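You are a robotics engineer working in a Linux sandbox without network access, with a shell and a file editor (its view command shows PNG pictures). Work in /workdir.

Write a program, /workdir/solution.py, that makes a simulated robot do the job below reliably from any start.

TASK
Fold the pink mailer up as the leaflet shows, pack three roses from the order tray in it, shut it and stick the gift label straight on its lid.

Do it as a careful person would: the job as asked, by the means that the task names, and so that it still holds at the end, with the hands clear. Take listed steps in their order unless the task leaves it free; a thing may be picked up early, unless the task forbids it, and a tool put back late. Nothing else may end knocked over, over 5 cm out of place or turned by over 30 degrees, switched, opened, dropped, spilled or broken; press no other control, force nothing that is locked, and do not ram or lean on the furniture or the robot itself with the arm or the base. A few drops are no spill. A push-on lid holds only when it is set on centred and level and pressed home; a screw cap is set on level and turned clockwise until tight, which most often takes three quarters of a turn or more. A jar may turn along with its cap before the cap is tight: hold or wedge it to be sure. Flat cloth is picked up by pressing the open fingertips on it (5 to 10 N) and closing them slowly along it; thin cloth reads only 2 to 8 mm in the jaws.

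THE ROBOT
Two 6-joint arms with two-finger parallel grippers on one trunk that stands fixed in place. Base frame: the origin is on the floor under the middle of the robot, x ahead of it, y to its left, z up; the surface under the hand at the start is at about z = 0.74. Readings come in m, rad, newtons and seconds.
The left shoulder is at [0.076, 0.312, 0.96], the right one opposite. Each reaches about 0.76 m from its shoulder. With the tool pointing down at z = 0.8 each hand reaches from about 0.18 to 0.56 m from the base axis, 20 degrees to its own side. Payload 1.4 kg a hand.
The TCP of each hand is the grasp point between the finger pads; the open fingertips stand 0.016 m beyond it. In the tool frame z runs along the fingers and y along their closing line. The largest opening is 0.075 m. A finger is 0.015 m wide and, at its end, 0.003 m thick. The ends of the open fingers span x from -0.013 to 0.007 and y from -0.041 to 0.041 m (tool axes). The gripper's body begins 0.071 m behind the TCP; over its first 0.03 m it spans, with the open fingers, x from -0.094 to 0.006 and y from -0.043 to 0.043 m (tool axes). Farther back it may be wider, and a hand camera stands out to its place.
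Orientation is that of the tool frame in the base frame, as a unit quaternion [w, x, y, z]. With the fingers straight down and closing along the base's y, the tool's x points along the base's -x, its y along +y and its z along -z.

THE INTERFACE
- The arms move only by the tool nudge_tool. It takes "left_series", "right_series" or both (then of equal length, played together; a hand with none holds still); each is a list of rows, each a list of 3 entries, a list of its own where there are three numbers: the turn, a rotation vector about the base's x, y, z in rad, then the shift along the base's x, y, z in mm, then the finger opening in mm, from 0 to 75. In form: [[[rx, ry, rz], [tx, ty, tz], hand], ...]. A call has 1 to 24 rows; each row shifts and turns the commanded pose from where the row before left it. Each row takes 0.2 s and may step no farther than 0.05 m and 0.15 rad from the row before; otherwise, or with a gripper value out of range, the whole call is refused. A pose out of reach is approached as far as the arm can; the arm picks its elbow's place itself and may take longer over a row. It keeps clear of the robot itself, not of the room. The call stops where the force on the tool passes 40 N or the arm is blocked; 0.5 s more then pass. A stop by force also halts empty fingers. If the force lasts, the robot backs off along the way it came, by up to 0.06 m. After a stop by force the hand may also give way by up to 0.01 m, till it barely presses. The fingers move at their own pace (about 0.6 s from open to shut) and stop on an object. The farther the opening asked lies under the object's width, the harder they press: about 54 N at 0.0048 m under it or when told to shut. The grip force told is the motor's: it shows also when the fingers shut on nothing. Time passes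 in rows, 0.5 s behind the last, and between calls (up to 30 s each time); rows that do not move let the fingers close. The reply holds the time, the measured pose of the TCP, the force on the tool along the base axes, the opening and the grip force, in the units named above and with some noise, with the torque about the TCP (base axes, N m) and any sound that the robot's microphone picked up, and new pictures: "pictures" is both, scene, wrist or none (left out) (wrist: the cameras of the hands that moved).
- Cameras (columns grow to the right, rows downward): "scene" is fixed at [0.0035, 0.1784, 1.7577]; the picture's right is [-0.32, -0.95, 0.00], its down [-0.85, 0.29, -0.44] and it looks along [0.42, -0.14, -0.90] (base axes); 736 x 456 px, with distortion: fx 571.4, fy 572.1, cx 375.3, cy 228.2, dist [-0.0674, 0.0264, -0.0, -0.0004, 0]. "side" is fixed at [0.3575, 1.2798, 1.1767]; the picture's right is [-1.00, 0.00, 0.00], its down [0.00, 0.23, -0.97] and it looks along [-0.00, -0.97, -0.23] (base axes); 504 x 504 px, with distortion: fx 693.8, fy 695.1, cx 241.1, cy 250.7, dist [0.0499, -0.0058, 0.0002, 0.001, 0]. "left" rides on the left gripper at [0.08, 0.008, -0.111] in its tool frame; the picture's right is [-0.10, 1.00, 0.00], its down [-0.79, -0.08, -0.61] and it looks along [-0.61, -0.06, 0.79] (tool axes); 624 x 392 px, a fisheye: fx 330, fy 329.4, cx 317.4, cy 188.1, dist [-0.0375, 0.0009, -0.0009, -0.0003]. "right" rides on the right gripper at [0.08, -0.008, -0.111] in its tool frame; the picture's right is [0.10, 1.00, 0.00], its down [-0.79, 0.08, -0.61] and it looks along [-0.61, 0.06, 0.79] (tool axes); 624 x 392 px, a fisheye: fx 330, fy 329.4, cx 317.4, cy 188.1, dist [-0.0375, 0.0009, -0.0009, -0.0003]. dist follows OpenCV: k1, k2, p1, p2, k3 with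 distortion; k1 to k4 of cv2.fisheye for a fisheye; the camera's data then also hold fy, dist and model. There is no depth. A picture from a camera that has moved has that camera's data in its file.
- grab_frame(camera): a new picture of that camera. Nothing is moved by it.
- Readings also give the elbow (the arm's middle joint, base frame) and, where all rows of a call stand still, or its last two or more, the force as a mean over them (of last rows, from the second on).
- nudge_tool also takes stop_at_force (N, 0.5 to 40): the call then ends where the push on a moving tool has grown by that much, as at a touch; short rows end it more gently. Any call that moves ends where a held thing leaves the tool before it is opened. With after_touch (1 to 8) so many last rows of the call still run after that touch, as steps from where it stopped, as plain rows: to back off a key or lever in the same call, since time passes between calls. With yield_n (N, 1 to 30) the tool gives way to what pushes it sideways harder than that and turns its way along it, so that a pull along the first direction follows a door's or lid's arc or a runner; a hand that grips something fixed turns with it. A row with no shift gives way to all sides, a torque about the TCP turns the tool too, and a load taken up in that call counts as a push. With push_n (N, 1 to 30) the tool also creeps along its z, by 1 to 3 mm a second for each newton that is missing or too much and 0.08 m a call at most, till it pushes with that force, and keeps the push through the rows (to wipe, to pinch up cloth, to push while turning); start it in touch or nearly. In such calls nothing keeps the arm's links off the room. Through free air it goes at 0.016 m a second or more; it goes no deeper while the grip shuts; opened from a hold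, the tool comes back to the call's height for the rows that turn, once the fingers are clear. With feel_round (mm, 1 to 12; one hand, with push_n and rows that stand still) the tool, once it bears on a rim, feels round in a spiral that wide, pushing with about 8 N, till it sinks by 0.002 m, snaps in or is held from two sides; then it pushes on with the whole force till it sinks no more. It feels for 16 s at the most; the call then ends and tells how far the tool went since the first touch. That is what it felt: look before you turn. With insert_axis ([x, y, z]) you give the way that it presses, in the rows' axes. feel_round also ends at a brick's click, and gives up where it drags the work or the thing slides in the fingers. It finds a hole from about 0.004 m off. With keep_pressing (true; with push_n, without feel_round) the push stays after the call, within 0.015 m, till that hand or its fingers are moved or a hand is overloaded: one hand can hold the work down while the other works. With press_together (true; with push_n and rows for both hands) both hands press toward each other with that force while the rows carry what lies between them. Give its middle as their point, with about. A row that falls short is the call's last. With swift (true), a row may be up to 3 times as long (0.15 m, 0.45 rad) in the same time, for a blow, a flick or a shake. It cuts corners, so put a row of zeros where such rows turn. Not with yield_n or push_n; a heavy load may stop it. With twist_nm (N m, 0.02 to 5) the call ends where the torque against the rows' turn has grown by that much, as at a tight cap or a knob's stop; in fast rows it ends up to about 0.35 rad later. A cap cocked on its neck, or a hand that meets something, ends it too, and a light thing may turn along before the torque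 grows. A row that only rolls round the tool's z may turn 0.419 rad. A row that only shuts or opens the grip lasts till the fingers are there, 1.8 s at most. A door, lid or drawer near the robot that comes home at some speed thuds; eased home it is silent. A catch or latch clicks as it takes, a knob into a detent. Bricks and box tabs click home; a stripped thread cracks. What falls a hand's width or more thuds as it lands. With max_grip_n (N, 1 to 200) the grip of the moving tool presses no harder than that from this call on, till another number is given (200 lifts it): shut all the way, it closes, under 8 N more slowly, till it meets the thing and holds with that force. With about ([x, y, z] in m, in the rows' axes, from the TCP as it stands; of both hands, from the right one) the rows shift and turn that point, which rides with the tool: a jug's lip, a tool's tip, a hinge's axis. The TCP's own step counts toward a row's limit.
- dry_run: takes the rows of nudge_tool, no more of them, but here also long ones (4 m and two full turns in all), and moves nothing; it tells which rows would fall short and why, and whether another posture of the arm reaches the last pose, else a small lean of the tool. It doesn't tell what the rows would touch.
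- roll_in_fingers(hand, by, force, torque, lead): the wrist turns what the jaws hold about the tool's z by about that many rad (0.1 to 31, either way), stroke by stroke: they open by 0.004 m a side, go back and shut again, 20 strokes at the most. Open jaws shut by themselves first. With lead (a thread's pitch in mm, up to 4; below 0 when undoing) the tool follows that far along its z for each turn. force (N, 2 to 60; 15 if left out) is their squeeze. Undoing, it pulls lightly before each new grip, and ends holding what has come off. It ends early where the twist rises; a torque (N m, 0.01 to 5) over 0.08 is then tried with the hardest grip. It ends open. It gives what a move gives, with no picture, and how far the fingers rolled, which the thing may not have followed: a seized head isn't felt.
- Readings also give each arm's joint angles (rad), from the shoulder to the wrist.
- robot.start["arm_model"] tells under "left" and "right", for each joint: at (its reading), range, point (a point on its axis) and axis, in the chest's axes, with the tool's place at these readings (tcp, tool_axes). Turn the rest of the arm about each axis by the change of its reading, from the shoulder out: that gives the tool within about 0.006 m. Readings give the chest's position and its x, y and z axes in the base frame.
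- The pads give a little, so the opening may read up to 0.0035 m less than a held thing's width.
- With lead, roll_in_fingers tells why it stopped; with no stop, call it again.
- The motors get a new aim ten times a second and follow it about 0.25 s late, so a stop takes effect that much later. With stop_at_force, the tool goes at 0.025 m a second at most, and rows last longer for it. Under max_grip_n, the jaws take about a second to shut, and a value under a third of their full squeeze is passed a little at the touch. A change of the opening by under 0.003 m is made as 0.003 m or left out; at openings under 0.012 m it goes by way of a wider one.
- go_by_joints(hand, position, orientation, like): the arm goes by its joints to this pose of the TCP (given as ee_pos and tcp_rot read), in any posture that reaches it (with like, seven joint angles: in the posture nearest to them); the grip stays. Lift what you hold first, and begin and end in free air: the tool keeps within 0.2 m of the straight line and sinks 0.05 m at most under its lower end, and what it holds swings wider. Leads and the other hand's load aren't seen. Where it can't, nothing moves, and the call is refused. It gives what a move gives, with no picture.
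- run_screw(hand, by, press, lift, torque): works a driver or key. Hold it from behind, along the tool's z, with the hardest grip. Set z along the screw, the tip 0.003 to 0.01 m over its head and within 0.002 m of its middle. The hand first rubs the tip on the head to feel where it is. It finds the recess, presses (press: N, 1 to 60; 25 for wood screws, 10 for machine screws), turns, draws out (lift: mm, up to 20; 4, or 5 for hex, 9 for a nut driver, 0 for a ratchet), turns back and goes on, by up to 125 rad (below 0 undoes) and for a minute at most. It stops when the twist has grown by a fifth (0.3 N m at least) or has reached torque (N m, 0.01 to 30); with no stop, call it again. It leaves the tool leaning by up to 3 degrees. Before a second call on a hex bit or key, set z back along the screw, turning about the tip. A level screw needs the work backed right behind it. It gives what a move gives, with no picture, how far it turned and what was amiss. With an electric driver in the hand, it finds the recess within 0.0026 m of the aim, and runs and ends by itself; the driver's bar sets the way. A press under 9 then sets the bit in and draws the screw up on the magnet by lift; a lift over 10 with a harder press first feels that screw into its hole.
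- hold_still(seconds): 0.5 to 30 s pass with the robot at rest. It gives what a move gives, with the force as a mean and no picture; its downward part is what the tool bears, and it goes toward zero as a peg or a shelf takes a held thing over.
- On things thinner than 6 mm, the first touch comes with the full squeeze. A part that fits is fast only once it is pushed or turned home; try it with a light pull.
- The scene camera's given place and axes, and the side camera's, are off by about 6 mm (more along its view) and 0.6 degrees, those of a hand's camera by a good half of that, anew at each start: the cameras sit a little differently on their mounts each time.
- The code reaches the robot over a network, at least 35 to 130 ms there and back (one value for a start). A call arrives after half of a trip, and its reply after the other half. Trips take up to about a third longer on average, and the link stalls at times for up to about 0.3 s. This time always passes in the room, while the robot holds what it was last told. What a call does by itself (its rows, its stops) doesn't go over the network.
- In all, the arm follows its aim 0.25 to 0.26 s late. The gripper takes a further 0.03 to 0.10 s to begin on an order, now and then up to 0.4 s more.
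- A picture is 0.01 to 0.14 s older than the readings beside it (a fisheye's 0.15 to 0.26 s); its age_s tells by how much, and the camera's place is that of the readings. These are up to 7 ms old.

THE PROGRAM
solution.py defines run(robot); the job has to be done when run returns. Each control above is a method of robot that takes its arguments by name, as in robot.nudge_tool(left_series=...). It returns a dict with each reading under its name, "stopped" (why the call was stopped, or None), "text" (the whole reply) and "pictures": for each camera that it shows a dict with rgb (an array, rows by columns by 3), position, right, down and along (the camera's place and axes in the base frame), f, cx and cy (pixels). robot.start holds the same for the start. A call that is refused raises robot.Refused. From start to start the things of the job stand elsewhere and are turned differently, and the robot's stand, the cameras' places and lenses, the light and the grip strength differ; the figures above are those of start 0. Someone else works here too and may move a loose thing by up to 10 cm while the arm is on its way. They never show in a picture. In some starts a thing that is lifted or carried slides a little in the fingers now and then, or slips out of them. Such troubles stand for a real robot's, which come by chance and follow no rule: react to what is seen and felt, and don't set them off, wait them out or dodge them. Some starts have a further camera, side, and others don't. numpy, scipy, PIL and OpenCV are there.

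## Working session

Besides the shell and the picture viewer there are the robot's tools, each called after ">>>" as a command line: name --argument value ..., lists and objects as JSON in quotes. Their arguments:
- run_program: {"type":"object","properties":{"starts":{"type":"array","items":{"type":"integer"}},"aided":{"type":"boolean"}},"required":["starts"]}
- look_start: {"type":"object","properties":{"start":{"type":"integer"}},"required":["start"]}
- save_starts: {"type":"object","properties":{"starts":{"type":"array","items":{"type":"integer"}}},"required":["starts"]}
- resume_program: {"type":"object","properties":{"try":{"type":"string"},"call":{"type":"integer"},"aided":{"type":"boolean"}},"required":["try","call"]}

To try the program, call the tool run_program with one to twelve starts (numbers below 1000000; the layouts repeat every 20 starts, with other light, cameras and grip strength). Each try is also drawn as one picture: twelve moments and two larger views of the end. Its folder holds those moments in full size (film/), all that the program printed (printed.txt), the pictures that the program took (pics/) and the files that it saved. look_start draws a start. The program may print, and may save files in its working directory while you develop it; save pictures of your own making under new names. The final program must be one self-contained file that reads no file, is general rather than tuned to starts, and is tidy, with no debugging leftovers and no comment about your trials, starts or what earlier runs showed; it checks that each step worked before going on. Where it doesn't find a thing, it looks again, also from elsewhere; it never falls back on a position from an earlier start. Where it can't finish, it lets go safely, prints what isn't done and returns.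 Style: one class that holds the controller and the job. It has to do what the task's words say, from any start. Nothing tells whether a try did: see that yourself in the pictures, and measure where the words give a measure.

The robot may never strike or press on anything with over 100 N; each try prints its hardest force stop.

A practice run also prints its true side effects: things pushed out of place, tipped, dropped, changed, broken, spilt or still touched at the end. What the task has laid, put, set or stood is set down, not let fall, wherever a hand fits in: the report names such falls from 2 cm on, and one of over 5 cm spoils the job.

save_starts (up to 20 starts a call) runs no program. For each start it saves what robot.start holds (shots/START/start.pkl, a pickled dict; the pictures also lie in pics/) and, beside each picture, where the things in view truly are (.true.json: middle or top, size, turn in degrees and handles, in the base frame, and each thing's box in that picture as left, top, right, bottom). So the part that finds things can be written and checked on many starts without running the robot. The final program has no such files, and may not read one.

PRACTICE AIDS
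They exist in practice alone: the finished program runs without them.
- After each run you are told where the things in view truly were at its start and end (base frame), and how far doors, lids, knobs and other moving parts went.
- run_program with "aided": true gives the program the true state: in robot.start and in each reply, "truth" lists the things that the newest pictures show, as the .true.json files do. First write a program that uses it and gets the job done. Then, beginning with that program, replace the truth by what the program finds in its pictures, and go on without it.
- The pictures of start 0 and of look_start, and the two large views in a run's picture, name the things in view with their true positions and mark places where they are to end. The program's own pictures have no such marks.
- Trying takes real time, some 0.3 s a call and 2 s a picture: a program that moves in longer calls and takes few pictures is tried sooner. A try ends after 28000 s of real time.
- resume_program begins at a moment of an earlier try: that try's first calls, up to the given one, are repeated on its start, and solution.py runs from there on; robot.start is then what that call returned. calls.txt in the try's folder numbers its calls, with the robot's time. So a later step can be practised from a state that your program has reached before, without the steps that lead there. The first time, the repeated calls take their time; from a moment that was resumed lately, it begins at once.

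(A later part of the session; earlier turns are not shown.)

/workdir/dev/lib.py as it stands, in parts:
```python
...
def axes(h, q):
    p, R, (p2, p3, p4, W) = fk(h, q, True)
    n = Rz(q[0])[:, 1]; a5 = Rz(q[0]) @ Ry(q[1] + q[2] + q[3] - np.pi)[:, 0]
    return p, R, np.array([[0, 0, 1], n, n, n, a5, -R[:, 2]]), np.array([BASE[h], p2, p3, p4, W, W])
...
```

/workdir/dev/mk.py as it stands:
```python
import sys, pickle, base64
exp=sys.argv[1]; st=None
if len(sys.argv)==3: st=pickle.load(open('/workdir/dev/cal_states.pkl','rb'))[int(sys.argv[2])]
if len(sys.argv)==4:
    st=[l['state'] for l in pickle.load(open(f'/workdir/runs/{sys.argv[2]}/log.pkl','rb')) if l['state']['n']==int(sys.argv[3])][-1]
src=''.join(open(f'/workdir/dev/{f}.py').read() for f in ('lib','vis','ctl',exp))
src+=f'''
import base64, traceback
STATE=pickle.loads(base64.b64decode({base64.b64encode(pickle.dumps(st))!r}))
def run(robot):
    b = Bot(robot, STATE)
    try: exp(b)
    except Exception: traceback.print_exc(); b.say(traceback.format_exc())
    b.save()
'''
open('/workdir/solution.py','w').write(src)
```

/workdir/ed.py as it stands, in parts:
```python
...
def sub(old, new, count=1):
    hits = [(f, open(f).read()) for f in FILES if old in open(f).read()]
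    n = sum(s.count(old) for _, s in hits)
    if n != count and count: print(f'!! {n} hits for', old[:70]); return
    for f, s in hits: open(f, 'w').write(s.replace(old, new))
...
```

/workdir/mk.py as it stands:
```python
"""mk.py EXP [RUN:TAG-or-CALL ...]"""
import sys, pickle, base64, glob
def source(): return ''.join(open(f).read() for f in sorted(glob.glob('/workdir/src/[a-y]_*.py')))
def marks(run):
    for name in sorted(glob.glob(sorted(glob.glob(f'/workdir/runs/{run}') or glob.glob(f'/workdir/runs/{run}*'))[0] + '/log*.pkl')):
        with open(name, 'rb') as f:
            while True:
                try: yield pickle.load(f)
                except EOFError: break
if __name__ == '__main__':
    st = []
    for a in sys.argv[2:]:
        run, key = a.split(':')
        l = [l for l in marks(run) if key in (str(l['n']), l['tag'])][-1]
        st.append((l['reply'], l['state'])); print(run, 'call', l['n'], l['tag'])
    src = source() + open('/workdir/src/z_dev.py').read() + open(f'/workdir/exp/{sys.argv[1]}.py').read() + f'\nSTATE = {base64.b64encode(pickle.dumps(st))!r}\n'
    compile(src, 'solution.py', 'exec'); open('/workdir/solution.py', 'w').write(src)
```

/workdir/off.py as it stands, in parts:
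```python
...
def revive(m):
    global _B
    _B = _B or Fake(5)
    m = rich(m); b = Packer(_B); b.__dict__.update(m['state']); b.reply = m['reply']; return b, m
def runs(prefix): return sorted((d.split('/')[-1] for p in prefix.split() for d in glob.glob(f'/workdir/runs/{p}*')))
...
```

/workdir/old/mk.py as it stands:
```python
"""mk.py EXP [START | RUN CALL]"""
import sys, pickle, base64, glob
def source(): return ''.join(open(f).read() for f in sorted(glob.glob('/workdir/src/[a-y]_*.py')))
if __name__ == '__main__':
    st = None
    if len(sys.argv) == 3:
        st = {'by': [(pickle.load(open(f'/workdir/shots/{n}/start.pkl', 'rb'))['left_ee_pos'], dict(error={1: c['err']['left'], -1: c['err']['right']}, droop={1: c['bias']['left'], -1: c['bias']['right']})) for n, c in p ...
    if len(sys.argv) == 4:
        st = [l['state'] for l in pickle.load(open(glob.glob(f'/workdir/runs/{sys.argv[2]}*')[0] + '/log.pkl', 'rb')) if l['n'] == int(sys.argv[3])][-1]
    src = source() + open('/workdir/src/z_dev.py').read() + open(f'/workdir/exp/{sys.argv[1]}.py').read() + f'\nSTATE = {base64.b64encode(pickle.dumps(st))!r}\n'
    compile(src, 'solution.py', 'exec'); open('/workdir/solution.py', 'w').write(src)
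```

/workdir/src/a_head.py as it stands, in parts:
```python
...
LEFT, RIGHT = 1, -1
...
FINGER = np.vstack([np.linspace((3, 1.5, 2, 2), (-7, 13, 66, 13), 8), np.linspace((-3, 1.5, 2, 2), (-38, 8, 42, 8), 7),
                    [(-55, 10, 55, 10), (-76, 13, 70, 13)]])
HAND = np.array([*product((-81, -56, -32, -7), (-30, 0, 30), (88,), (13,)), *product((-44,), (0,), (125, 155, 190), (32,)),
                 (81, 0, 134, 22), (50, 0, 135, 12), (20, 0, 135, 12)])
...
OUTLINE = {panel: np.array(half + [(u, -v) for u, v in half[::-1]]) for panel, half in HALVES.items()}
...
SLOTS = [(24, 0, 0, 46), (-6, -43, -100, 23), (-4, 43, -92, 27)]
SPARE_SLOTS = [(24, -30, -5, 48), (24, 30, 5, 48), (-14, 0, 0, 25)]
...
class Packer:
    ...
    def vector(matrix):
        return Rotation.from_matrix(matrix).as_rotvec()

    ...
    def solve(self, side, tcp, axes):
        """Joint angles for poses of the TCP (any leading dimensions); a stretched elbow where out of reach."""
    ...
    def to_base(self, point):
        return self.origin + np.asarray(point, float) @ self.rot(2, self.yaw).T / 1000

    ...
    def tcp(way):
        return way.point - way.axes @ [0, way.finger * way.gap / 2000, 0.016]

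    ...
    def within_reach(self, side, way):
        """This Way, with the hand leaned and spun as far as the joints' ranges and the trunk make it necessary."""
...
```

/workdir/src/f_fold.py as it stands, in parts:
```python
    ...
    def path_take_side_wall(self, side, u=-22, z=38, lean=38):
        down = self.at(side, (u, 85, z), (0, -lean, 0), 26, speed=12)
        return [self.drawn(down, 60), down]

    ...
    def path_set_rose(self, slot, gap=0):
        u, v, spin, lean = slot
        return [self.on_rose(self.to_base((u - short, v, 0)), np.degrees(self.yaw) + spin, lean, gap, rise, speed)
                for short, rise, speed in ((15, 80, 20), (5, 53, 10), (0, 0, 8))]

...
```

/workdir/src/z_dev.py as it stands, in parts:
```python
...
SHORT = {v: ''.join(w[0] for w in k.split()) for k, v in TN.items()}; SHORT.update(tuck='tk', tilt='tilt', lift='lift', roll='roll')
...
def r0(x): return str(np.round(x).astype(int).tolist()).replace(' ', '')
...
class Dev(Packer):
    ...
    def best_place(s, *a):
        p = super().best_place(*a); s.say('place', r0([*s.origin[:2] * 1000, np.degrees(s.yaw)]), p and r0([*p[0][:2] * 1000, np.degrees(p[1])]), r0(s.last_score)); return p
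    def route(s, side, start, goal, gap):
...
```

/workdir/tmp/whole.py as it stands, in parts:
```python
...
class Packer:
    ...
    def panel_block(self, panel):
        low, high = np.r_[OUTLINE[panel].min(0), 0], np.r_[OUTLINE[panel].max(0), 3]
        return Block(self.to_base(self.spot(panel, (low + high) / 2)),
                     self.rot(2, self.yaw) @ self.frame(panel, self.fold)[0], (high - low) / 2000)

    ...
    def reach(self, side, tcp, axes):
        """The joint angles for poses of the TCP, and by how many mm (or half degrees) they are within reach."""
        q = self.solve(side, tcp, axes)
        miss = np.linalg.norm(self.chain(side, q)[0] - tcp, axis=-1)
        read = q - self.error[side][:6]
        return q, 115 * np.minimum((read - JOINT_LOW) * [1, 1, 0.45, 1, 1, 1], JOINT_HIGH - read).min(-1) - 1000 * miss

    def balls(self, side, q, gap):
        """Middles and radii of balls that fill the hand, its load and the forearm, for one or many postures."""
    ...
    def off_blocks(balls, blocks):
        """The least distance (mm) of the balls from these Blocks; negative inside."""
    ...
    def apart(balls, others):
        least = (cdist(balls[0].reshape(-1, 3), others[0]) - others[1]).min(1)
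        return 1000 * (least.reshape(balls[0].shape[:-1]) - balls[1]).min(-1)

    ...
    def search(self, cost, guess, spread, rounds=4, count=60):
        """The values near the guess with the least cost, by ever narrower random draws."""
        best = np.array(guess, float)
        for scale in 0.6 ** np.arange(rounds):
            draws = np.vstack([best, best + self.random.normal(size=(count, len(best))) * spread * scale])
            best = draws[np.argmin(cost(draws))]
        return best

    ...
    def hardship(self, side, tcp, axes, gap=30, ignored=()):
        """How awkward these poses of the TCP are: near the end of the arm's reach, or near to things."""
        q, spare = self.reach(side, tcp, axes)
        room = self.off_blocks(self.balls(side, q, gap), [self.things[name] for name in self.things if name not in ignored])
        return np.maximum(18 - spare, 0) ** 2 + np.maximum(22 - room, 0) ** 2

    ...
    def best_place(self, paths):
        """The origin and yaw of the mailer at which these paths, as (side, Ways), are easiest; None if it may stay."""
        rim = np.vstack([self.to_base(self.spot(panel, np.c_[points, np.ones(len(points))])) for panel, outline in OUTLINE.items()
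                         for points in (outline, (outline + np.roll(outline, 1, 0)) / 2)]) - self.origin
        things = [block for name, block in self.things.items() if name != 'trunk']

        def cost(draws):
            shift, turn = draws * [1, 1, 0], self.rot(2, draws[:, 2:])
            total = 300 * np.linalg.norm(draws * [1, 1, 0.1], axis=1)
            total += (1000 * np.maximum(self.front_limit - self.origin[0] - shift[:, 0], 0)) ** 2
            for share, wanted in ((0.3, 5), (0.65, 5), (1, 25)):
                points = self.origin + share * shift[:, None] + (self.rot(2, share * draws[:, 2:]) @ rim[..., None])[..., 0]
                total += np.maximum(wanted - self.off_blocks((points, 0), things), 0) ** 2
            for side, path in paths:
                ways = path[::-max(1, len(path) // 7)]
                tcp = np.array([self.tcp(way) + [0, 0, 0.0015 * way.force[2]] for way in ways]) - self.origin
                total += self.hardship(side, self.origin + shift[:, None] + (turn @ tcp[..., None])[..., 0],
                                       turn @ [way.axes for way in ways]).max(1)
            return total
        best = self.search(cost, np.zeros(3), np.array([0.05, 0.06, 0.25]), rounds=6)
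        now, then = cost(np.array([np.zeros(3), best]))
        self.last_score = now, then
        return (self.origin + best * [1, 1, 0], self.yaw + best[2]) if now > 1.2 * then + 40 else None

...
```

```bash
cd /workdir && ls runs/092_start77 runs/092_start77/film | head -60; cat off.py; cat mo; grep -c "leant" runs/09[2]*/log.txt; for r in runs/092*; do echo $r $(awk '/===== fold_mailer/{p=1} p' $r/log.txt | grep -m1 '^place'); awk '/===== fold_mailer/{p=1} /===== pack/{p=0} p' $r/log.txt | grep ' play l' | cut -c1-80; done
```

```text
runs/092_start77:
calls.txt
film
film.png
log.pkl
log.txt
log0283.pkl
pics
printed.txt
solution.py

runs/092_start77/film:
00_0s.png
01_73s.png
02_170s.png
03_284s.png
04_476s.png
05_601s.png
06_730s.png
07_808s.png
08_966s.png
09_1042s.png
10_1122s.png
11_1204s.png
"""offline helpers: from off import *"""
import sys, pickle, json, glob, io, time
sys.path.insert(0, '/workdir'); sys.path.append('/workdir/dev')
import mk
from mont import mont
from mk import marks
_src = mk.source() + open('/workdir/src/z_dev.py').read()
open('/workdir/tmp/whole.py', 'w').write(_src)
exec(compile(_src, '/workdir/tmp/whole.py', 'exec'), globals())
np.set_printoptions(precision=1, suppress=True, linewidth=200)
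class Fake:
    class Refused(Exception): pass
    def __init__(s, n): s.start = pickle.load(open(f'/workdir/shots/{n}/start.pkl', 'rb'))
    def grab_frame(s, camera): return s.start
def bot(x=.35, y=0, yaw=0, n=5):
    b = Packer(Fake(n)); b.origin = np.array([x, y, .74]); b.yaw = np.radians(yaw); return b
def setfold(b, **kw):
    for k in b.fold:
        n = k if isinstance(k, str) else k[0]
        if n == 'wall': n = 'front' if k[1] == FRONT else 'back'
        if n in kw: b.fold[k] = kw[n]
def truth(n):
    T = {}
    for f in glob.glob(f'/workdir/shots/{n}/pics/*.true.json'):
        j = json.load(open(f)); j = j['things'] if isinstance(j, dict) else j
        for t in j: T[(t['name'], *np.round(t['centre'], 2)) if t['name'] == 'rose' else t['name']] = t
    return T

_B = None
def revive(m):
    global _B
    _B = _B or Fake(5)
    m = rich(m); b = Packer(_B); b.__dict__.update(m['state']); b.reply = m['reply']; return b, m
def runs(prefix): return sorted((d.split('/')[-1] for p in prefix.split() for d in glob.glob(f'/workdir/runs/{p}*')))
def draw(b, v, things=True, mask=True):
    im = v.picture['rgb'][..., ::-1].copy()
    if mask and v.hidden is not None: cv2.drawContours(im, cv2.findContours(np.uint8(v.hidden), cv2.RETR_LIST, cv2.CHAIN_APPROX_NONE)[0], -1, (255, 255, 0), 1)
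    for k, t in (b.things.items() if things else []):
        c = np.array([[-1, -1, -1], [-1, 1, -1], [-1, 1, -.06], [-1, -1, -.06]] if k == 'leaflet' else [[1, 1, 1], [1, -1, 1], [-1, -1, 1], [-1, 1, 1]])
        if k != 'trunk': cv2.polylines(im, [np.int32(b.project(v, t.middle + c * t.half @ t.axes.T))], True, (0, 255, 0), 1)
    return im
def load(f): return revive(pickle.load(open(f, 'rb')))
def wire(b, v, im=None, col=(0, 255, 0)):
    im = v.picture['rgb'][..., ::-1].copy() if im is None else im
    for p, o in OUTLINE.items():
        pts = np.vstack([np.linspace(a, c, 5)[:-1] for a, c in zip(o, np.roll(o, -1, 0))])
        P = b.to_base(b.spot(p, np.c_[pts, np.full(len(pts), 1.5)]))
        cv2.polylines(im, [np.int32(np.clip(b.project(v, P), -3000, 3000) * 8)], True, col, 1, cv2.LINE_AA, 3)
    return im
def settrue(b): b.origin, b.yaw = b.pose; b.fold = {**b.fold, **b.true}
#!/bin/bash
# mo CAM N : montage of the last N pictures of a camera of the last run
d=/workdir/runs/$(ls /workdir/runs | tail -1); [ -n "$R" ] && d=$(ls -d /workdir/runs/$R*)
python3 - $1 $(ls $d/pics/*$1.png | tail -$2 | head -${H:-99}) <<'PY'
import sys, os, cv2; sys.path.insert(0, '/workdir/dev'); from mont import mont
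s = float(os.environ.get('S', 0.7)); c = int(os.environ.get('C', 4))
if sys.argv[1] == 'side': mont([cv2.imread(f)[130:400, 70:430] for f in sys.argv[2:]], '/workdir/tmp/a.png', c, int(540 * s), int(405 * s))
else: mont(sys.argv[2:], '/workdir/tmp/a.png', c, int(624 * s), int(392 * s))
PY
runs/092_start60/log.txt:0
runs/092_start61/log.txt:0
runs/092_start63/log.txt:0
runs/092_start64/log.txt:1
runs/092_start65/log.txt:0
runs/092_start66/log.txt:0
runs/092_start67/log.txt:0
runs/092_start68/log.txt:2
runs/092_start69/log.txt:0
runs/092_start70/log.txt:0
runs/092_start76/log.txt:0
runs/092_start77/log.txt:10
runs/092_start60 place [373,-15,-2] [388,-16,10] [323,7]
364 play l [28,0,22] d=[-2,0,1] F=[-1,0,3] g=43.0 
391 play l [-8,-45,21] d=[-2,-2,1] F=[0,-1,2] g=43.0 l=-1 tilt=1
415 play l [4,35,29] d=[8,-7,9] F=[-1,0,2] g=42.8 tilt=1
runs/092_start61 place [368,16,0] [385,14,11] [331,8]
397 play l [28,1,21] d=[-2,1,0] F=[-1,0,3] g=43.2 
422 play l [-7,-43,22] d=[-1,0,2] F=[-1,0,4] g=43.5 l=-3
446 play l [10,37,30] d=[14,-5,10] F=[0,-1,2] g=42.7 l=-2 tilt=2
runs/092_start63 place [365,-92,-1] [385,-87,12] [330,9]
370 play l [28,1,20] d=[-1,1,-1] F=[-1,0,1] g=43.2 
394 play l [-8,-44,20] d=[-2,-1,0] F=[-1,-1,2] g=42.8 
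418 play l [-3,38,22] d=[1,-4,2] F=[-1,-1,2] g=43.6 l=-1
runs/092_start64 place [378,-16,-1] [392,-15,8] [298,6]
369 play l [31,4,24] d=[2,4,3] F=[-1,1,3] g=42.3 
394 play l [-2,-44,24] d=[4,-1,4] F=[0,0,2] g=43.4 l=-1 tilt=2
419 play l [9,37,32] d=[13,-5,12] F=[0,0,3] g=42.5 l=-2 tilt=2
runs/092_start65 place [370,-43,-3] [389,-43,9] [324,9]
375 play l [28,0,24] d=[-2,0,3] F=[-2,1,5] g=43.2 
415 play l [-8,-44,21] d=[-2,-1,1] F=[0,0,1] g=43.5 l=-1 tilt=1
439 play l [0,36,27] d=[4,-6,7] F=[-1,0,1] g=43.2 l=-2 tilt=1
runs/092_start66 place [370,-73,-2] [389,-78,9] [324,8]
364 play l [28,0,23] d=[-2,0,2] F=[-1,0,4] g=42.9 
388 play l [-7,-43,20] d=[-1,0,0] F=[0,-1,1] g=43.7 l=-1
412 play l [0,37,26] d=[4,-5,6] F=[-2,0,2] g=42.5 tilt=1
runs/092_start67 place [355,-55,-3] [378,-81,15] [818,14]
383 play l [28,2,22] d=[-2,2,1] F=[0,0,2] g=43.0 
409 play l [-10,-43,26] d=[-4,0,6] F=[0,0,5] g=43.0 bw=89 l=-3 tilt=11
434 play l [1,36,25] d=[5,-6,5] F=[-2,0,2] g=43.0 l=-2 tilt=1
runs/092_start68 place [375,5,-2] [393,5,7] [323,7]
385 play l [28,3,22] d=[-2,3,1] F=[-1,1,4] g=43.3 
409 play l [-4,-47,26] d=[2,-4,6] F=[0,-1,2] g=42.5 l=-1 tilt=1
433 play l [7,35,31] d=[11,-7,11] F=[-1,-1,3] g=42.9 l=-2 tilt=2
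runs/092_start69 place [368,-66,-1] [387,-66,10] [325,8]
384 play l [28,0,21] d=[-2,0,0] F=[-1,-2,2] g=43.5 
407 play l [-6,-43,19] d=[0,0,-1] F=[-1,0,2] g=43.5 tilt=1
431 play l [0,38,26] d=[4,-4,6] F=[-1,-1,2] g=43.2 tilt=1
runs/092_start70 place [368,-22,1] [387,-23,11] [346,8]
372 play l [29,1,22] d=[-1,1,1] F=[-1,0,2] g=42.4 
397 play l [-2,-45,26] d=[4,-2,6] F=[-1,0,2] g=42.2 tilt=1
422 play l [1,36,29] d=[5,-6,9] F=[0,-1,2] g=43.2 box=[-2,1,0] tilt=1
runs/092_start76 place [382,-26,4] [388,-27,10] [140,3]
379 play l [28,1,22] d=[-2,1,1] F=[0,-2,2] g=43.2 
402 play l [-6,-45,24] d=[0,-2,4] F=[0,0,2] g=43.5 l=-1 tilt=1
426 play l [3,36,28] d=[7,-6,8] F=[-1,0,3] g=42.8 l=-2 tilt=1
runs/092_start77 place [453,32,-7] None [0,0]
361 play l [28,-1,23] d=[-2,-1,2] F=[-2,1,3] g=42.4 
385 play l [14,-49,43] d=[20,-6,24] F=[-2,1,4] g=43.5 l=2 tilt=5
389 play l [60,300,20] d=[-1,1,-2] F=[0,0,3] g=43.5 
415 play l [13,-50,43] d=[19,-7,23] F=[-3,1,3] g=43.3 box=[-1,0,0] l=1 lift=1 ti
419 play l [59,302,17] d=[0,1,-1] F=[0,0,3] g=43.5 
446 play l [16,-47,43] d=[21,-4,23] F=[-5,1,3] g=42.8 l=2 tilt=6
450 play l [57,307,13] d=[-1,4,0] F=[1,0,2] g=42.8 
477 play l [15,-49,43] d=[21,-6,23] F=[-6,2,4] g=42.6 box=[-1,0,0] l=2 tilt=5
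481 play l [54,311,13] d=[-2,3,1] F=[0,-1,2] g=42.6 
508 play l [14,-50,44] d=[20,-7,24] F=[-4,2,4] g=42.4 l=1 tilt=5
512 play l [55,313,11] d=[0,2,-1] F=[1,-1,2] g=42.4 box=[-2,0,0]
```

```bash
cd /workdir && cat > tmp/t.py <<'E'
from off import *
for run in ('092_start77','092_start67','092_start61'):
    ms=[m for m in marks(run) if m['tag']=='pack_rose']
    b,m=revive(ms[0])
    print(run, r0([*b.origin[:2]*1000,np.degrees(b.yaw)]), {SHORT[k]:round(v) for k,v in b.fold.items()})
    for slot in SLOTS+SPARE_SLOTS:
        for gap in (43,):
            for w in b.path_set_rose(slot,gap)[-1:]:
                w2=b.within_reach(LEFT,w)
                q=b.solve(LEFT,b.tcp(w2),w2.axes)
                M,R=b.balls(LEFT,q,gap)
                out=[]
                for p in OUTLINE:
                    d=[b.off_blocks((M[i:i+1],R[i:i+1]),[b.panel_block(p)]) for i in range(len(R))]
                    i=int(np.argmin(d))
                    if d[i]<14: out.append(f'{SHORT.get(p,p)}:{d[i]:.0f}@{i}')
                print(slot, np.round(q,2).tolist(), 'chg',round(np.degrees(np.linalg.norm(b.vector(w2.axes@w.axes.T)))), *out)
print(len(FINGER),len(HAND))
E
./py tmp/t.py; ls runs/092_start77/pics | wc -l; grep -n "" runs/092_start77/calls.txt | sed -n 384,388p | cut -c1-200
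```

```text
092_start77 [452,32,-7] {'fw': 88, 'bw': 90, 'l': -2, 'tk': 4, 'lfe': 90, 'lbe': 90, 'low': 90, 'lwt': 80, 'liw': 99, 'llw': 1, 'rfe': 90, 'rbe': 90, 'row': 90, 'rwt': 80, 'riw': 99, 'rlw': 2, 'tilt': 0, 'lift': 0}
(24, 0, 0, 46) [-0.68, 0.71, 1.92, -0.21, 0.39, 0.4] chg 0 l:8@33
(-6, -43, -100, 23) [-0.62, 0.96, 1.23, 0.82, -0.38, -1.22] chg 0 fw:12@22 l:8@7 tk:-37@53 rwt:12@14 riw:10@13
(-4, 43, -92, 27) [-0.43, 0.81, 1.52, 0.67, -0.45, -1.27] chg 0 fw:11@22 l:8@7 tk:-34@53 lfe:14@22 lwt:10@23 liw:9@23 llw:11@7
(24, -30, -5, 48) [-0.73, 0.74, 1.89, -0.26, 0.37, 0.36] chg 0 l:8@16 rfe:13@23 rwt:10@24 riw:9@24
(24, 30, 5, 48) [-0.64, 0.69, 2.0, -0.29, 0.43, 0.43] chg 0 l:8@33 lfe:13@6 lwt:10@7 liw:9@7
(-14, 0, 0, 25) [-0.65, 0.73, 1.69, 0.34, 0.21, 0.49] chg 0
092_start67 [375,-80,14] {'fw': 88, 'bw': 89, 'l': 0, 'tk': 3, 'lfe': 90, 'lbe': 90, 'low': 90, 'lwt': 80, 'liw': 99, 'llw': 2, 'rfe': 90, 'rbe': 90, 'row': 90, 'rwt': 80, 'riw': 99, 'rlw': 2, 'tilt': 0, 'lift': 0}
(24, 0, 0, 46) [-1.02, 0.92, 1.44, 0.49, 0.76, 1.15] chg 0 l:10@16
(-6, -43, -100, 23) [-0.89, 1.01, 1.15, 0.65, -0.22, -0.57] chg 0 fw:12@22 l:10@7 tk:-6@53 rwt:12@14 riw:10@13
(-4, 43, -92, 27) [-0.8, 0.69, 1.78, 0.27, -0.24, -0.51] chg 0 fw:11@22 l:10@7 tk:-8@53 lfe:14@22 lwt:10@23 liw:9@23 llw:13@7
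(24, -30, -5, 48) [-1.04, 0.98, 1.34, 0.44, 0.77, 1.05] chg 0 l:10@16 rfe:13@23 rwt:10@24 riw:9@24
(24, 30, 5, 48) [-1.01, 0.87, 1.55, 0.49, 0.81, 1.25] chg 0 l:10@33 lfe:13@6 lwt:10@7 liw:9@7
(-14, 0, 0, 25) [-0.98, 0.93, 1.29, 0.76, 0.41, 1.19] chg 0
092_start61 [380,13,12] {'fw': 88, 'bw': 90, 'l': -2, 'tk': 3, 'lfe': 90, 'lbe': 90, 'low': 90, 'lwt': 80, 'liw': 99, 'llw': 2, 'rfe': 90, 'rbe': 90, 'row': 90, 'rwt': 80, 'riw': 99, 'rlw': 1, 'tilt': 0, 'lift': 0}
(24, 0, 0, 46) [-0.88, 0.67, 1.94, 0.07, 0.69, 0.92] chg 0 l:9@16
(-6, -43, -100, 23) [-0.75, 0.77, 1.6, 0.48, -0.28, -0.75] chg 0 fw:12@22 l:9@7 tk:-18@53 rwt:12@14 riw:10@13
(-4, 43, -92, 27) [-0.6, 0.54, 2.04, 0.23, -0.33, -0.75] chg 0 fw:11@22 l:9@7 tk:-22@53 lfe:14@22 lwt:10@23 liw:9@23 llw:12@7
(24, -30, -5, 48) [-0.91, 0.72, 1.88, 0.02, 0.69, 0.84] chg 0 l:9@16 rfe:13@23 rwt:10@24 riw:9@24
(24, 30, 5, 48) [-0.86, 0.63, 2.04, 0.05, 0.75, 0.98] chg 0 l:9@33 lfe:13@6 lwt:10@7 liw:9@7
(-14, 0, 0, 25) [-0.83, 0.67, 1.79, 0.45, 0.37, 0.99] chg 0
17 18
538
384:384 837.2 s nudge_tool
385:385 839.8 s nudge_tool
386:386 843.3 s nudge_tool
387:387 849.1 s nudge_tool
388:388 852.4 s nudge_tool
```

View /workdir/runs/092_start77/film.png

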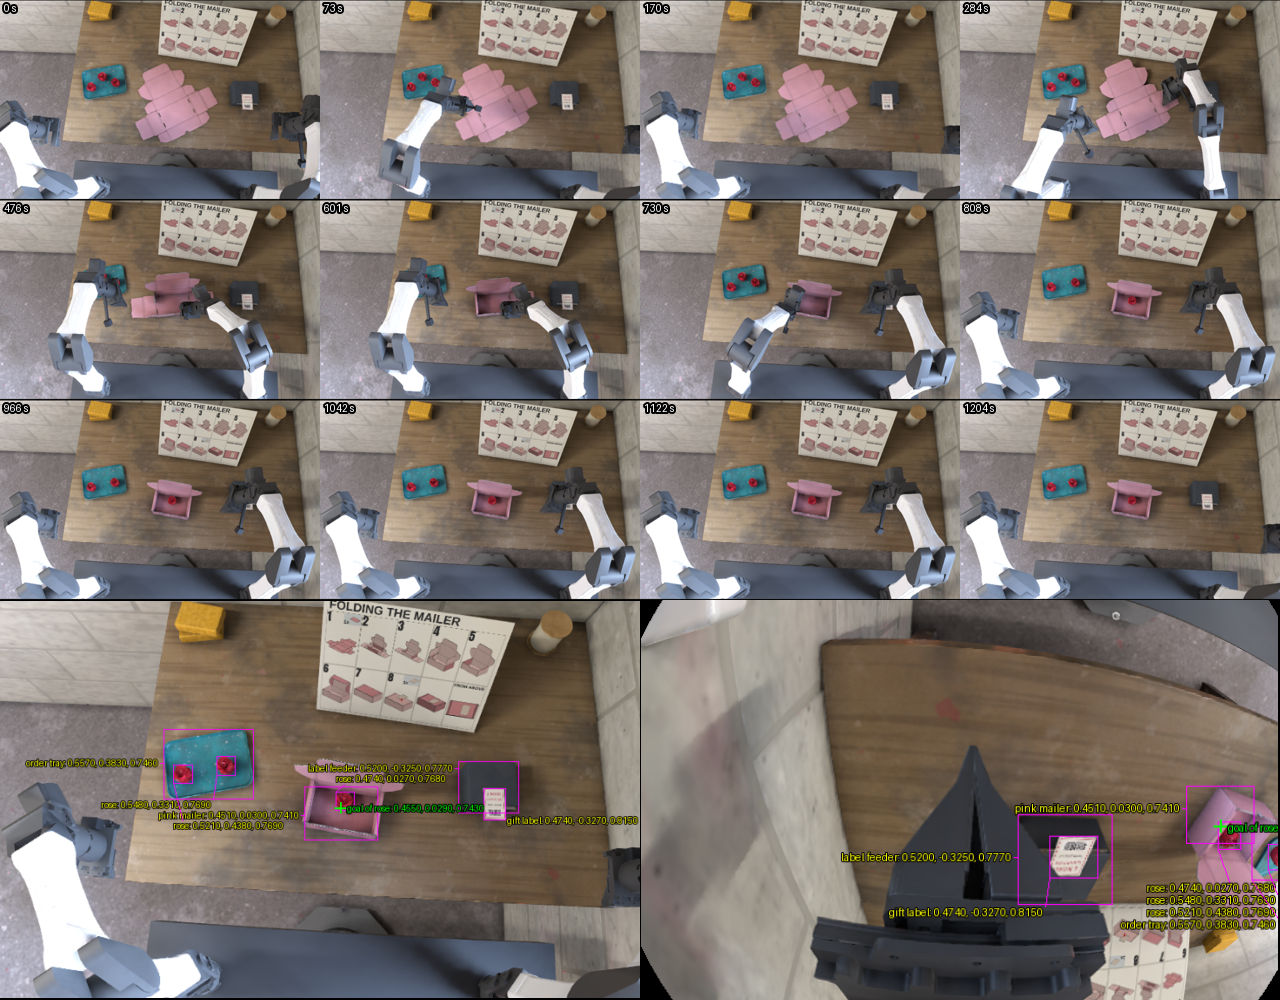

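```bash
cd /workdir && cat > tmp/t.py <<'E'
from off import *
for run in ('092_start77','092_start67','092_start61'):
    ms=[m for m in marks(run) if m['tag']=='pack_rose']
    b,m=revive(ms[0])
    print(run, r0([*b.origin[:2]*1000,np.degrees(b.yaw)]))
    blocks=[b.panel_block(p) for p in OUTLINE if p!='base']
    for (u,v),others in (((-6,-43),[(22,0)]),((-4,43),[(22,0),(-6,-43)]),((-16,-40),[(22,0)]),((-16,40),[(22,0),(-16,-40)]),((20,-48),[]),((20,48),[(20,-48)]),((20,0),[(20,-48)])):
        res=[]
        for spin in range(-180,181,5):
            for lean in range(0,60,3):
                P=b.path_set_rose((u,v,spin,lean),50)
                tcp=np.array([b.tcp(w) for w in P]); ax=np.array([w.axes for w in P])
                q,sp=b.reach(LEFT,tcp,ax)
                B=b.balls(LEFT,q,50)
                c=b.off_blocks(B,blocks).min()
                cr=min([99]+[b.apart(B,(np.array([b.to_base((*o,30))]),np.array([.0225]))).min() for o in others])
                h=b.hardship(LEFT,tcp,ax).max()
                res.append((min(c,cr+6)-h/30,spin,lean,c,cr,h))
        res.sort(reverse=True)
        seen=[];out=[]
        for r in res:
            if all(abs(r[1]-s)>25 for s in seen): seen.append(r[1]); out.append(r0(r))
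            if len(out)>2: break
        print('  ',(u,v),*out)
E
./py tmp/t.py
```

```text
092_start77 [452,32,-7]
   (-6, -43) [1,-35,36,1,-4,0] [-1,-65,36,-1,-5,0] [-2,-95,3,-2,12,0]
   (-4, 43) [1,30,39,1,-4,0] [-1,-90,42,-1,12,0] [-1,60,39,-1,-7,0]
   (-16, -40) [2,-15,30,2,3,0] [-2,-45,24,-2,0,0] [-3,-95,3,-3,10,0]
   (-16, 40) [2,15,30,2,3,0] [-3,-45,24,-3,29,0] [-3,-15,21,-3,13,0]
   (20, -48) [3,-40,57,3,99,0] [-7,-10,48,-7,99,0] [-8,-145,0,-8,99,5]
   (20, 48) [3,40,57,3,17,0] [-7,10,48,-7,34,0] [-8,-45,54,-8,48,0]
   (20, 0) [5,-35,57,5,-1,0] [1,-5,45,7,-5,0] [-3,50,57,-3,-9,0]
092_start67 [375,-80,14]
   (-6, -43) [4,-85,15,5,7,9] [1,-35,36,1,-4,0] [-3,-5,24,-3,-1,2]
   (-4, 43) [3,-80,30,3,16,0] [3,-110,3,3,-3,0] [1,30,39,1,-4,0]
   (-16, -40) [2,-15,30,2,3,0] [0,-100,24,0,10,0] [-2,-45,21,-2,0,0]
   (-16, 40) [2,15,30,2,3,0] [0,-100,21,0,4,0] [-2,-45,21,-2,28,0]
   (20, -48) [3,-40,57,3,99,0] [-7,-10,48,-7,99,0] [-12,-70,24,-12,99,0]
   (20, 48) [-2,25,57,-1,24,7] [-5,-145,0,-5,30,0] [-8,-45,54,-8,48,0]
   (20, 0) [5,-35,57,5,-1,0] [1,-5,45,9,-5,0] [-1,-165,0,-1,-7,0]
092_start61 [380,13,12]
   (-6, -43) [5,-90,9,5,10,0] [1,-35,36,1,-4,0] [-3,-5,21,-3,-1,0]
   (-4, 43) [1,30,39,1,-4,0] [-1,-75,33,-1,19,0] [-2,-115,0,-2,-5,0]
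   (-16, -40) [2,-15,30,2,3,0] [-1,-100,15,-1,12,0] [-2,45,21,-2,28,0]
   (-16, 40) [2,15,30,2,3,0] [-2,45,21,-2,0,0] [-2,-45,21,-2,28,0]
   (20, -48) [3,-40,57,3,99,0] [-7,-160,0,-7,99,0] [-7,-10,48,-7,99,0]
   (20, 48) [2,35,57,2,19,0] [-8,-45,54,-8,48,0] [-8,-160,0,-8,35,0]
   (20, 0) [5,-35,57,5,-1,0] [1,-5,45,8,-5,0] [-4,-165,0,-4,-7,9]
```

```bash
cd /workdir && cp -r src old/src_ctx13 && cat ed.py | head -40 && cat > tmp/e.py <<'E'
from ed import *
sub('''                total += self.hardship(side, self.origin + shift[:, None] + (turn @ tcp[..., None])[..., 0],
                                       turn @ [way.axes for way in ways]).max(1)
''','''                poses = self.origin + shift[:, None] + (turn @ tcp[..., None])[..., 0], turn @ [way.axes for way in ways]
                middles, radii = self.balls(side, self.solve(side, *poses), 0)
                wrist = self.origin + (middles[:, :, -7:] - self.origin - shift[:, None, None]) @ turn, radii[-7:]
                room = self.off_blocks(wrist, [self.panel_block('tuck')])
                if len(draws) == 2: self.dbg.append(np.round(room.min(1)).astype(int).tolist())
                total += (self.hardship(side, *poses) + np.maximum(14 - room, 0) ** 2).max(1)
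''')
sub('''        best = self.search(cost, np.zeros(3), np.array([0.05, 0.06, 0.25]), rounds=6)''','''        self.dbg = []
        best = self.search(cost, np.zeros(3), np.array([0.05, 0.06, 0.25]), rounds=6)''')
sub("r0(s.last_score)); return p","r0(s.last_score), getattr(s,'dbg','')); return p")
E
PYTHONPATH=. python3 tmp/e.py; cat dry.py | head -70
```

```text
"""from ed import *: sub(old, new) in whichever source holds it; put(text) replaces methods by name"""
import glob, re
FILES = sorted(glob.glob('/workdir/src/*.py'))
def sub(old, new, count=1):
    hits = [(f, open(f).read()) for f in FILES if old in open(f).read()]
    n = sum(s.count(old) for _, s in hits)
    if n != count and count: print(f'!! {n} hits for', old[:70]); return
    for f, s in hits: open(f, 'w').write(s.replace(old, new))
def span(s, name):
    m = re.search(r'^(    @\w+\n)?    def %s\(.*?\n(?=\n*(    [@d#]|\S|\Z))' % name, s, re.S | re.M)
    return m and m.span()
def put(text, after=None):
    for part in re.split(r'\n\n(?=    [@d])', text.strip('\n')):
        name = re.search(r'def (\w+)', part)[1]
        for key, add in ((name, 0), (after, 1)):
            f = next((f for f in FILES[:-1] if key and span(open(f).read(), key)), None)
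            if f:
                s = open(f).read(); a, b = span(s, key)
                open(f, 'w').write((s[:b] + '\n' if add else s[:a]) + part + '\n' + s[b:]); break
        else: print('!! no place for', name)
        after = name
def drop(*names):
    for name in names:
        f = next(f for f in FILES[:-1] if span(open(f).read(), name)); s = open(f).read(); a, b = span(s, name); open(f, 'w').write(s[:a - 1] + s[b:])
def show(*names):
    for name in names:
        for f in FILES[:-1]:
            s = open(f).read()
            if span(s, name): print(s[slice(*span(s, name))])
if __name__ == '__main__':
    import sys; show(*sys.argv[1:])
"""dry.py [START]: runs solution.py on a kinematic stand-in (start pictures only)"""
import sys, os, pickle, json, glob, runpy, numpy as np
n = int(sys.argv[1]) if len(sys.argv) > 1 else 12
G = runpy.run_path('/workdir/solution.py'); os.makedirs('/workdir/tmp/dry', exist_ok=True); os.chdir('/workdir/tmp/dry')
class Kin:
    class Refused(Exception): pass
    def __init__(s):
        s.start = pickle.load(open(f'/workdir/shots/{n}/start.pkl', 'rb'))
        j = json.load(open(glob.glob(f'/workdir/shots/{n}/pics/*scene.true.json')[0])); s.start['truth'] = j['things'] if isinstance(j, dict) else j
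        s.p = G['Packer'](s); s.now = dict(s.start); s.cmd = dict(s.p.command)
    def grab_frame(s, camera): return dict(pictures=s.now['pictures'], text='', truth=s.now['truth'])
    def hold_still(s, seconds): return dict(s.now)
    def nudge_tool(s, **kw):
        for h, name in G['NAME'].items():
            for r, t, g in kw.get(name + '_series', []):
                assert np.linalg.norm(r) <= .15 and np.linalg.norm(t) <= 50 and 0 <= g <= 75
                s.cmd[h] = s.cmd[h][0] + np.array(t) / 1000, s.p.matrix(r) @ s.cmd[h][1]
                q = s.p.solve(h, *s.cmd[h]); s.now[name + '_finger_gap'] = max(g, 2.5) / 1000; s.now[name + '_ee_pos'] = s.cmd[h][0]; s.now['t'] += .2
                s.now[name + '_joint angles'] = [-h * q[0], q[1], 0, q[2], q[3], h * q[4] + np.pi / 2, h * q[5]]
        s.now['text'] = 't: '; s.now['t'] += .6; return dict(s.now)
D = G['Dev']; D.fit_errors = lambda s, x: setattr(s, 'last_score', 0) or True; D.fit_mailer = lambda s, v, e, t: s.fold.update(e) or True
_s = D.survey; D.survey = lambda s, v: _s(s, v[:1]) or 1
_g = G['Packer'].grip; G['Packer'].grip = lambda s, *a, **k: _g(s, *a[:2], 0, 99)
_r = G['Packer'].lock_side_wall; G['Packer'].lock_side_wall = lambda s, *a: (_r(s, *a), setattr(s, 'clicks', 2))
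G['Packer'].pack_rose = (lambda f: lambda s, a: (n := len(s.packed), f(s, a), setattr(s, 'packed', [np.array(x[:3]) for x in G['SLOTS'][:n + 1]])))(G['Packer'].pack_rose); G['Packer'].take_rose = (lambda f: lambda s, *l: f(s, *l) or 1)(G['Packer'].take_rose)
G['Packer'].look_at = (lambda f: lambda s, *a: (f(s, *a), s.scene_view()._replace(hidden=np.zeros((456, 736), bool)))[1])(G['Packer'].look_at)
_m = iter([(np.array([3., 6, 0]), 5.), *[(np.zeros(3), 0.)] * 9]); D.label_miss = lambda s, *a: (G['Packer'].label_miss(s, *a), next(_m))[1]
G['run'](Kin()); print(open('log.txt').read()[-int(os.environ.get('T', 1500)):])
```

```bash
cd /workdir && python3 mk.py y2 && (for n in 12 17; do T=90000 python3 dry.py $n | grep -E '^place|=====|EXC|^end' | cut -c1-200; done); cat > tmp/t.py <<'E'
from off import *
for run in runs('092'):
    ms=[m for m in marks(run) if m['tag']=='fold_mailer']
    b,m=revive(ms[0])
    holding = [b.way[LEFT]._replace(point=b.way[LEFT].point - [back, 0, 0]) for back in (0, 0.015)]
    p=b.best_place([(RIGHT,b.path_take_side_wall(RIGHT))]+[(LEFT,x) for x in (*map(b.path_set_rose,SLOTS),holding)])
    print(run, r0([*b.origin[:2]*1000,np.degrees(b.yaw)]), p and r0([*p[0][:2]*1000,np.degrees(p[1])]), r0(b.last_score), b.dbg)
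E
./py tmp/t.py
```

```text
place [448,-6,-30] [411,7,6] [94984,22] [[211, 191], [180, 155], [182, 150], [191, 170], [201, 196], [169, 180], [207, 216], [309, 272]]
place [436,10,6] [430,7,11] [234,3] [[70, 73], [68, 68], [34, 38], [86, 82], [77, 76]]
place [428,8,11] None [0,0] [[66, 66], [120, 120]]
place [428,8,11] [422,10,-2] [5765,7] [[63, 69], [73, 69], [30, 33], [99, 86], [63, 55]]
===== fold_mailer 325 489.799999999986
place [418,9,-2] [434,2,28] [1668,17] [[99, 91], [69, 88], [-13, 15], [-17, 14], [83, 111]]
===== pack_roses 445 633.0000000000084
place [434,2,28] [434,10,2] [5182,14] [[196, 203], [101, 100], [69, 93], [87, 93]]
place [434,10,2] [440,12,9] [371,4] [[97, 100], [156, 151]]
place [440,12,9] [396,-35,-1] [5546,20] [[132, 158], [88, 87], [98, 96]]
place [396,-35,-1] [386,-91,-15] [1832,19] [[233, 233], [105, 104], [104, 101], [71, 66]]
place [386,-91,-15] [384,-90,-21] [548,3] [[64, 68], [24, 27], [91, 98], [67, 65]]
===== shut_mailer 617 901.8000000000592
place [384,-90,-21] [399,-59,19] [4026,23] [[127, 129], [183, 196]]
===== stick_label 687 1028.000000000082
end t 1039.000000000084 cpu 36
place [416,6,30] [415,4,28] [49,1] [[179, 180], [158, 157], [153, 153], [177, 176], [207, 206], [199, 198], [221, 221], [254, 255]]
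place [438,19,30] [442,11,12] [2831,10] [[91, 74], [70, 68], [50, 38], [78, 82], [70, 64]]
place [441,11,12] None [0,0] [[66, 66], [95, 95]]
place [441,11,12] [427,16,-4] [10887,10] [[63, 71], [74, 68], [30, 35], [101, 84], [63, 54]]
===== fold_mailer 309 457.59999999998735
place [424,15,-4] [433,11,29] [1916,18] [[100, 91], [68, 89], [-15, 16], [-19, 14], [83, 113]]
===== pack_roses 428 599.4000000000019
place [433,11,29] [434,27,4] [5261,14] [[196, 203], [101, 100], [69, 93], [87, 93]]
place [434,27,4] [440,29,9] [244,3] [[97, 99], [155, 152]]
place [440,29,9] [393,-29,0] [5610,23] [[131, 158], [87, 87], [96, 96]]
place [393,-29,0] [405,-51,-13] [1903,388] [[233, 233], [105, 104], [104, 98], [61, 54]]
place [405,-51,-13] [396,-50,-23] [2434,6] [[65, 72], [25, 31], [95, 106], [51, 52]]
===== shut_mailer 600 870.4000000000532
place [396,-50,-23] [425,-46,13] [4617,21] [[126, 129], [188, 199]]
===== stick_label 668 992.4000000000757
end t 1003.6000000000779 cpu 36
092_start60 [373,-15,-2] [388,-30,41] [4100,23] [[77, 73], [51, 92], [-27, 14], [-31, 16], [39, 90]]
092_start61 [368,16,0] [387,0,42] [4104,23] [[80, 74], [52, 92], [-27, 14], [-32, 15], [41, 90]]
092_start63 [365,-92,-1] [385,-68,37] [2767,22] [[74, 75], [57, 91], [-19, 14], [-22, 16], [45, 86]]
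092_start64 [378,-16,-1] [384,-24,41] [3988,22] [[77, 73], [51, 92], [-27, 14], [-31, 16], [39, 89]]
092_start65 [370,-43,-3] [385,-49,38] [3706,22] [[78, 74], [53, 91], [-25, 14], [-29, 15], [41, 88]]
092_start66 [370,-73,-2] [391,-69,37] [3196,21] [[75, 75], [54, 91], [-22, 14], [-25, 16], [46, 91]]
092_start67 [355,-55,-3] [377,-84,32] [3652,22] [[79, 75], [56, 90], [-22, 13], [-26, 15], [36, 76]]
092_start68 [375,5,-2] [387,-23,41] [4520,25] [[79, 73], [50, 92], [-30, 14], [-34, 15], [38, 90]]
092_start69 [368,-66,-1] [389,-63,38] [3273,22] [[74, 74], [54, 91], [-23, 14], [-26, 15], [43, 89]]
092_start70 [368,-22,1] [387,-39,40] [3428,22] [[76, 74], [54, 92], [-23, 14], [-27, 16], [42, 90]]
092_start76 [382,-26,4] [388,-36,40] [2958,19] [[74, 73], [55, 92], [-22, 14], [-25, 16], [45, 90]]
092_start77 [453,32,-7] [391,-48,40] [4879,40] [[79, 73], [43, 91], [-37, 14], [-34, 16], [32, 92]]
```

```bash
cd /workdir && cat > tmp/e.py <<'E'
from ed import *
sub("np.maximum(14 - room, 0) ** 2).max(1)","np.maximum(6 - room, 0) ** 2).max(1)")
E
PYTHONPATH=. python3 tmp/e.py; ./py tmp/t.py; cat > tmp/e.py <<'E'
from ed import *
sub("                if len(draws) == 2: self.dbg.append(np.round(room.min(1)).astype(int).tolist())\n","")
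sub("        self.dbg = []\n","")
sub(", getattr(s,'dbg',''))",")")
E
PYTHONPATH=. python3 tmp/e.py; for n in 76 61; do echo == $n; awk '/LOOK shut_lid/{p=1} p' runs/092_start$n/log.txt | cut -c1-150 | head -34; done
```

```text
092_start60 [373,-15,-2] [392,-21,34] [2839,20] [[77, 71], [51, 83], [-27, 6], [-31, 6], [39, 79]]
092_start61 [368,16,0] [390,6,35] [2844,20] [[80, 72], [52, 83], [-27, 6], [-32, 6], [41, 79]]
092_start63 [365,-92,-1] [386,-87,27] [1778,17] [[74, 72], [57, 81], [-19, 6], [-22, 6], [45, 75]]
092_start64 [378,-16,-1] [388,-19,34] [2742,18] [[77, 70], [51, 83], [-27, 6], [-31, 6], [39, 77]]
092_start65 [370,-43,-3] [388,-47,30] [2519,18] [[78, 72], [53, 82], [-25, 6], [-29, 6], [41, 76]]
092_start66 [370,-73,-2] [395,-78,29] [2112,18] [[75, 72], [54, 82], [-22, 6], [-25, 6], [46, 79]]
092_start67 [355,-55,-3] [379,-87,25] [2577,19] [[79, 73], [56, 81], [-22, 6], [-26, 6], [36, 66]]
092_start68 [375,5,-2] [388,-7,35] [3183,20] [[79, 70], [50, 83], [-30, 6], [-34, 6], [38, 80]]
092_start69 [368,-66,-1] [390,-77,29] [2173,18] [[74, 71], [54, 82], [-23, 6], [-26, 6], [43, 78]]
092_start70 [368,-22,1] [391,-31,33] [2301,18] [[76, 71], [54, 83], [-23, 6], [-27, 6], [42, 78]]
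092_start76 [382,-26,4] [391,-34,32] [1886,15] [[74, 71], [55, 83], [-22, 6], [-25, 6], [45, 79]]
092_start77 [453,32,-7] [392,-57,31] [3427,39] [[79, 70], [43, 82], [-37, 6], [-34, 6], [32, 80]]
== 76
565 LOOK shut_lid  => ok 0.04/0 [-3,-1,0]
568 play r [35,-7,155] d=[0,1,1] F=[-5,-1,-1] g=0.0 bw=91 l=42
574 LOOK lower_lid  => ok 0.04/0 l=43 tk=58 [-3,-1,0]
576 play r [-41,-11,97] d=[0,-3,-1] F=[-4,-1,3] g=50.5 bw=90 fw=89 l=46 tk=111
577 shut_lid r [-39,-10,71] d=[12,-2,7] F=[-3,-2,6] g=50.0 fw=90 l=62 tk=123
579 shut_lid r [0,-5,109] d=[5,3,2] F=[1,0,-3] g=60.2 bw=93 fw=87 l=47 tk=74
580 press_lid_home r [-45,-6,66] d=[-9,2,7] F=[-2,-1,16] g=0.0 box=[-2,-1,0] bw=91 fw=91 l=87 label=[204,-252,75,30,0] tk=41
581 release r [-35,-41,122] d=[1,2,2] F=[0,0,-2] g=0.0 bw=92 fw=92 l=54 tk=59
582 release l [-12,107,97] d=[0,-1,-2] F=[3,0,-1] g=0.0 box=[-2,-2,1] bw=91
583 travel box=[-2,-2,0] bw=92 fw=91
584 travel fw=92 l=48
589 LOOK shut_lid  => ok 0.02/0 l=50 tk=62 [-2,1,0]
590 travel bw=91 fw=91 l=51
591 play l [-1,83,69] d=[-1,-2,0] F=[1,1,2] g=0.0 
592 press l [-5,84,58] d=[-5,-2,-3] F=[-2,2,25] g=0.0 
598 LOOK shut_lid box=[-2,0,0] => ok 0.03/0 [-2,-1,0]
599 travel box=[-2,-2,0]
600 play r [-40,-12,98] d=[2,-4,0] F=[-5,-3,1] g=50.7 box=[-2,-1,0] bw=89 fw=92 l=48 tk=111
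601 settle r [-39,-11,98] d=[2,-3,0] F=[-4,-4,1] g=50.7 tk=112
602 settle r [-40,-11,97] d=[1,-3,-1] F=[-3,-5,0] g=50.7 l=49
603 shut_lid r [-42,-8,67] d=[8,0,3] F=[-2,-2,4] g=50.5 fw=91 l=66 tk=120
605 shut_lid r [-5,-8,107] d=[1,0,0] F=[0,-1,-2] g=60.2 fw=92 l=51 tk=74
606 press_lid_home r [-54,-11,66] d=[-18,-3,7] F=[-3,-3,18] g=0.0 bw=91 fw=91 l=87 label=[200,-253,75,30,0] tk=42
607 release r [-39,-37,121] d=[-3,6,1] F=[-1,0,-2] g=0.0 fw=90 l=55 rwt=81 tk=59
608 release l [-13,104,98] d=[-1,-2,-1] F=[3,-2,-1] g=0.0 box=[-1,-2,0] tk=60
609 travel box=[-2,-2,0] bw=90 fw=91
610 travel box=[-1,-3,1] fw=92 l=53
615 LOOK shut_lid  => ok 0.02/0 l=51 tk=62 [-2,1,0]
616 travel fw=91
617 play l [-1,83,68] d=[-1,-2,-1] F=[0,0,2] g=0.0 
618 press l [-6,82,58] d=[-6,-3,-3] F=[-2,2,24] g=0.0 
624 LOOK shut_lid  => ok 0.03/0 [-3,-1,0]
626 play r [-40,-12,99] d=[0,-4,-1] F=[-5,-3,1] g=50.2 bw=88 fw=92 l=49 tk=112
627 settle r [-41,-11,98] d=[0,-3,-1] F=[-5,-4,0] g=50.2 bw=89 fw=91
== 61
606 LOOK shut_lid  => ok 0.03/0 [-2,-1,0]
607 travel bw=90
609 play r [35,-9,155] d=[-1,-1,1] F=[-4,-4,-1] g=0.0 bw=91 l=41
615 LOOK lower_lid  => ok 0.04/0 l=39 tk=59 [-3,-1,0]
617 play r [-43,-10,101] d=[-2,-2,2] F=[-3,0,4] g=50.5 bw=90 l=48 tk=106
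618 shut_lid r [-45,-9,72] d=[5,-1,8] F=[-2,-2,5] g=50.2 l=65 tk=114
620 shut_lid r [-4,-10,107] d=[1,-2,0] F=[0,-1,-3] g=60.2 bw=91 tk=104
621 press_lid_home r [-42,-6,58] d=[-6,2,-1] F=[0,0,10] g=0.0 bw=92 fw=89 l=92 label=[165,-320,75,51,0] tk=88
622 release r [-37,-44,119] d=[-1,-1,-1] F=[1,3,0] g=0.0 bw=91 fw=90
623 release l [-14,108,97] d=[0,1,-2] F=[0,-2,-3] g=0.0 
624 travel fw=89
625 travel fw=90
630 LOOK shut_lid  => ok 0.02/0 l=116 tk=60 [-2,0,0]
===== shut_mailer 630 1223.6
place [386,13,-21] [403,19,6] [5726,15]
631 travel fw=89
632 play l [1,77,71] d=[1,-1,3] F=[1,0,2] g=0.0 
633 press l [-1,78,57] d=[-1,0,-3] F=[0,1,6] g=0.0 
634 travel box=[-2,0,-1] fw=90
635 play r [-2,-79,68] d=[-2,-1,0] F=[2,0,2] g=0.0 box=[-2,0,0] bw=92 l=90
636 press r [-1,-79,59] d=[-1,-1,-1] F=[0,0,8] g=0.0 
637 slide l [-29,83,57] d=[-8,1,-3] F=[5,1,4] g=0.0 box=[9,14,26] bw=90 fw=88 l=92 label=[165,-319,75,25,0] liw=95
637 slide r [54,-50,57] d=[5,8,-3] F=[-5,-3,4] g=0.0 
638 release l [-4,88,100] d=[0,-1,-3] F=[-1,0,-3] g=0.0 box=[-4,4,-1] bw=91 fw=91 label=[-15,-364,75,25,0]
639 release r [-5,-87,104] d=[-1,2,0] F=[-1,1,-2] g=0.0 box=[-5,2,-2] bw=92 fw=88 l=91 label=[-15,-364,75,26,0]
640 travel bw=91 fw=89 l=92
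641 travel bw=92 fw=88 l=91
646 LOOK push_to  => ok 0.02/0 [-1,-1,0]
647 travel fw=92
652 LOOK stick_label  => ok 0.02/0 [0,-1,0]
653 travel box=[-1,-1,0] bw=91 fw=89 l=92
657 play r [-24,-380,76] d=[0,-2,0] F=[-2,2,2] g=23.5 
658 take_label r [-22,-378,85] d=[1,-1,4] F=[-1,-1,-2] g=0.3 label=[0,-366,83,25,5]
659 take_label r [-12,-374,156] d=[0,-1,1] F=[-1,1,-2] g=0.3 label=[6,-363,141,25,34]
```

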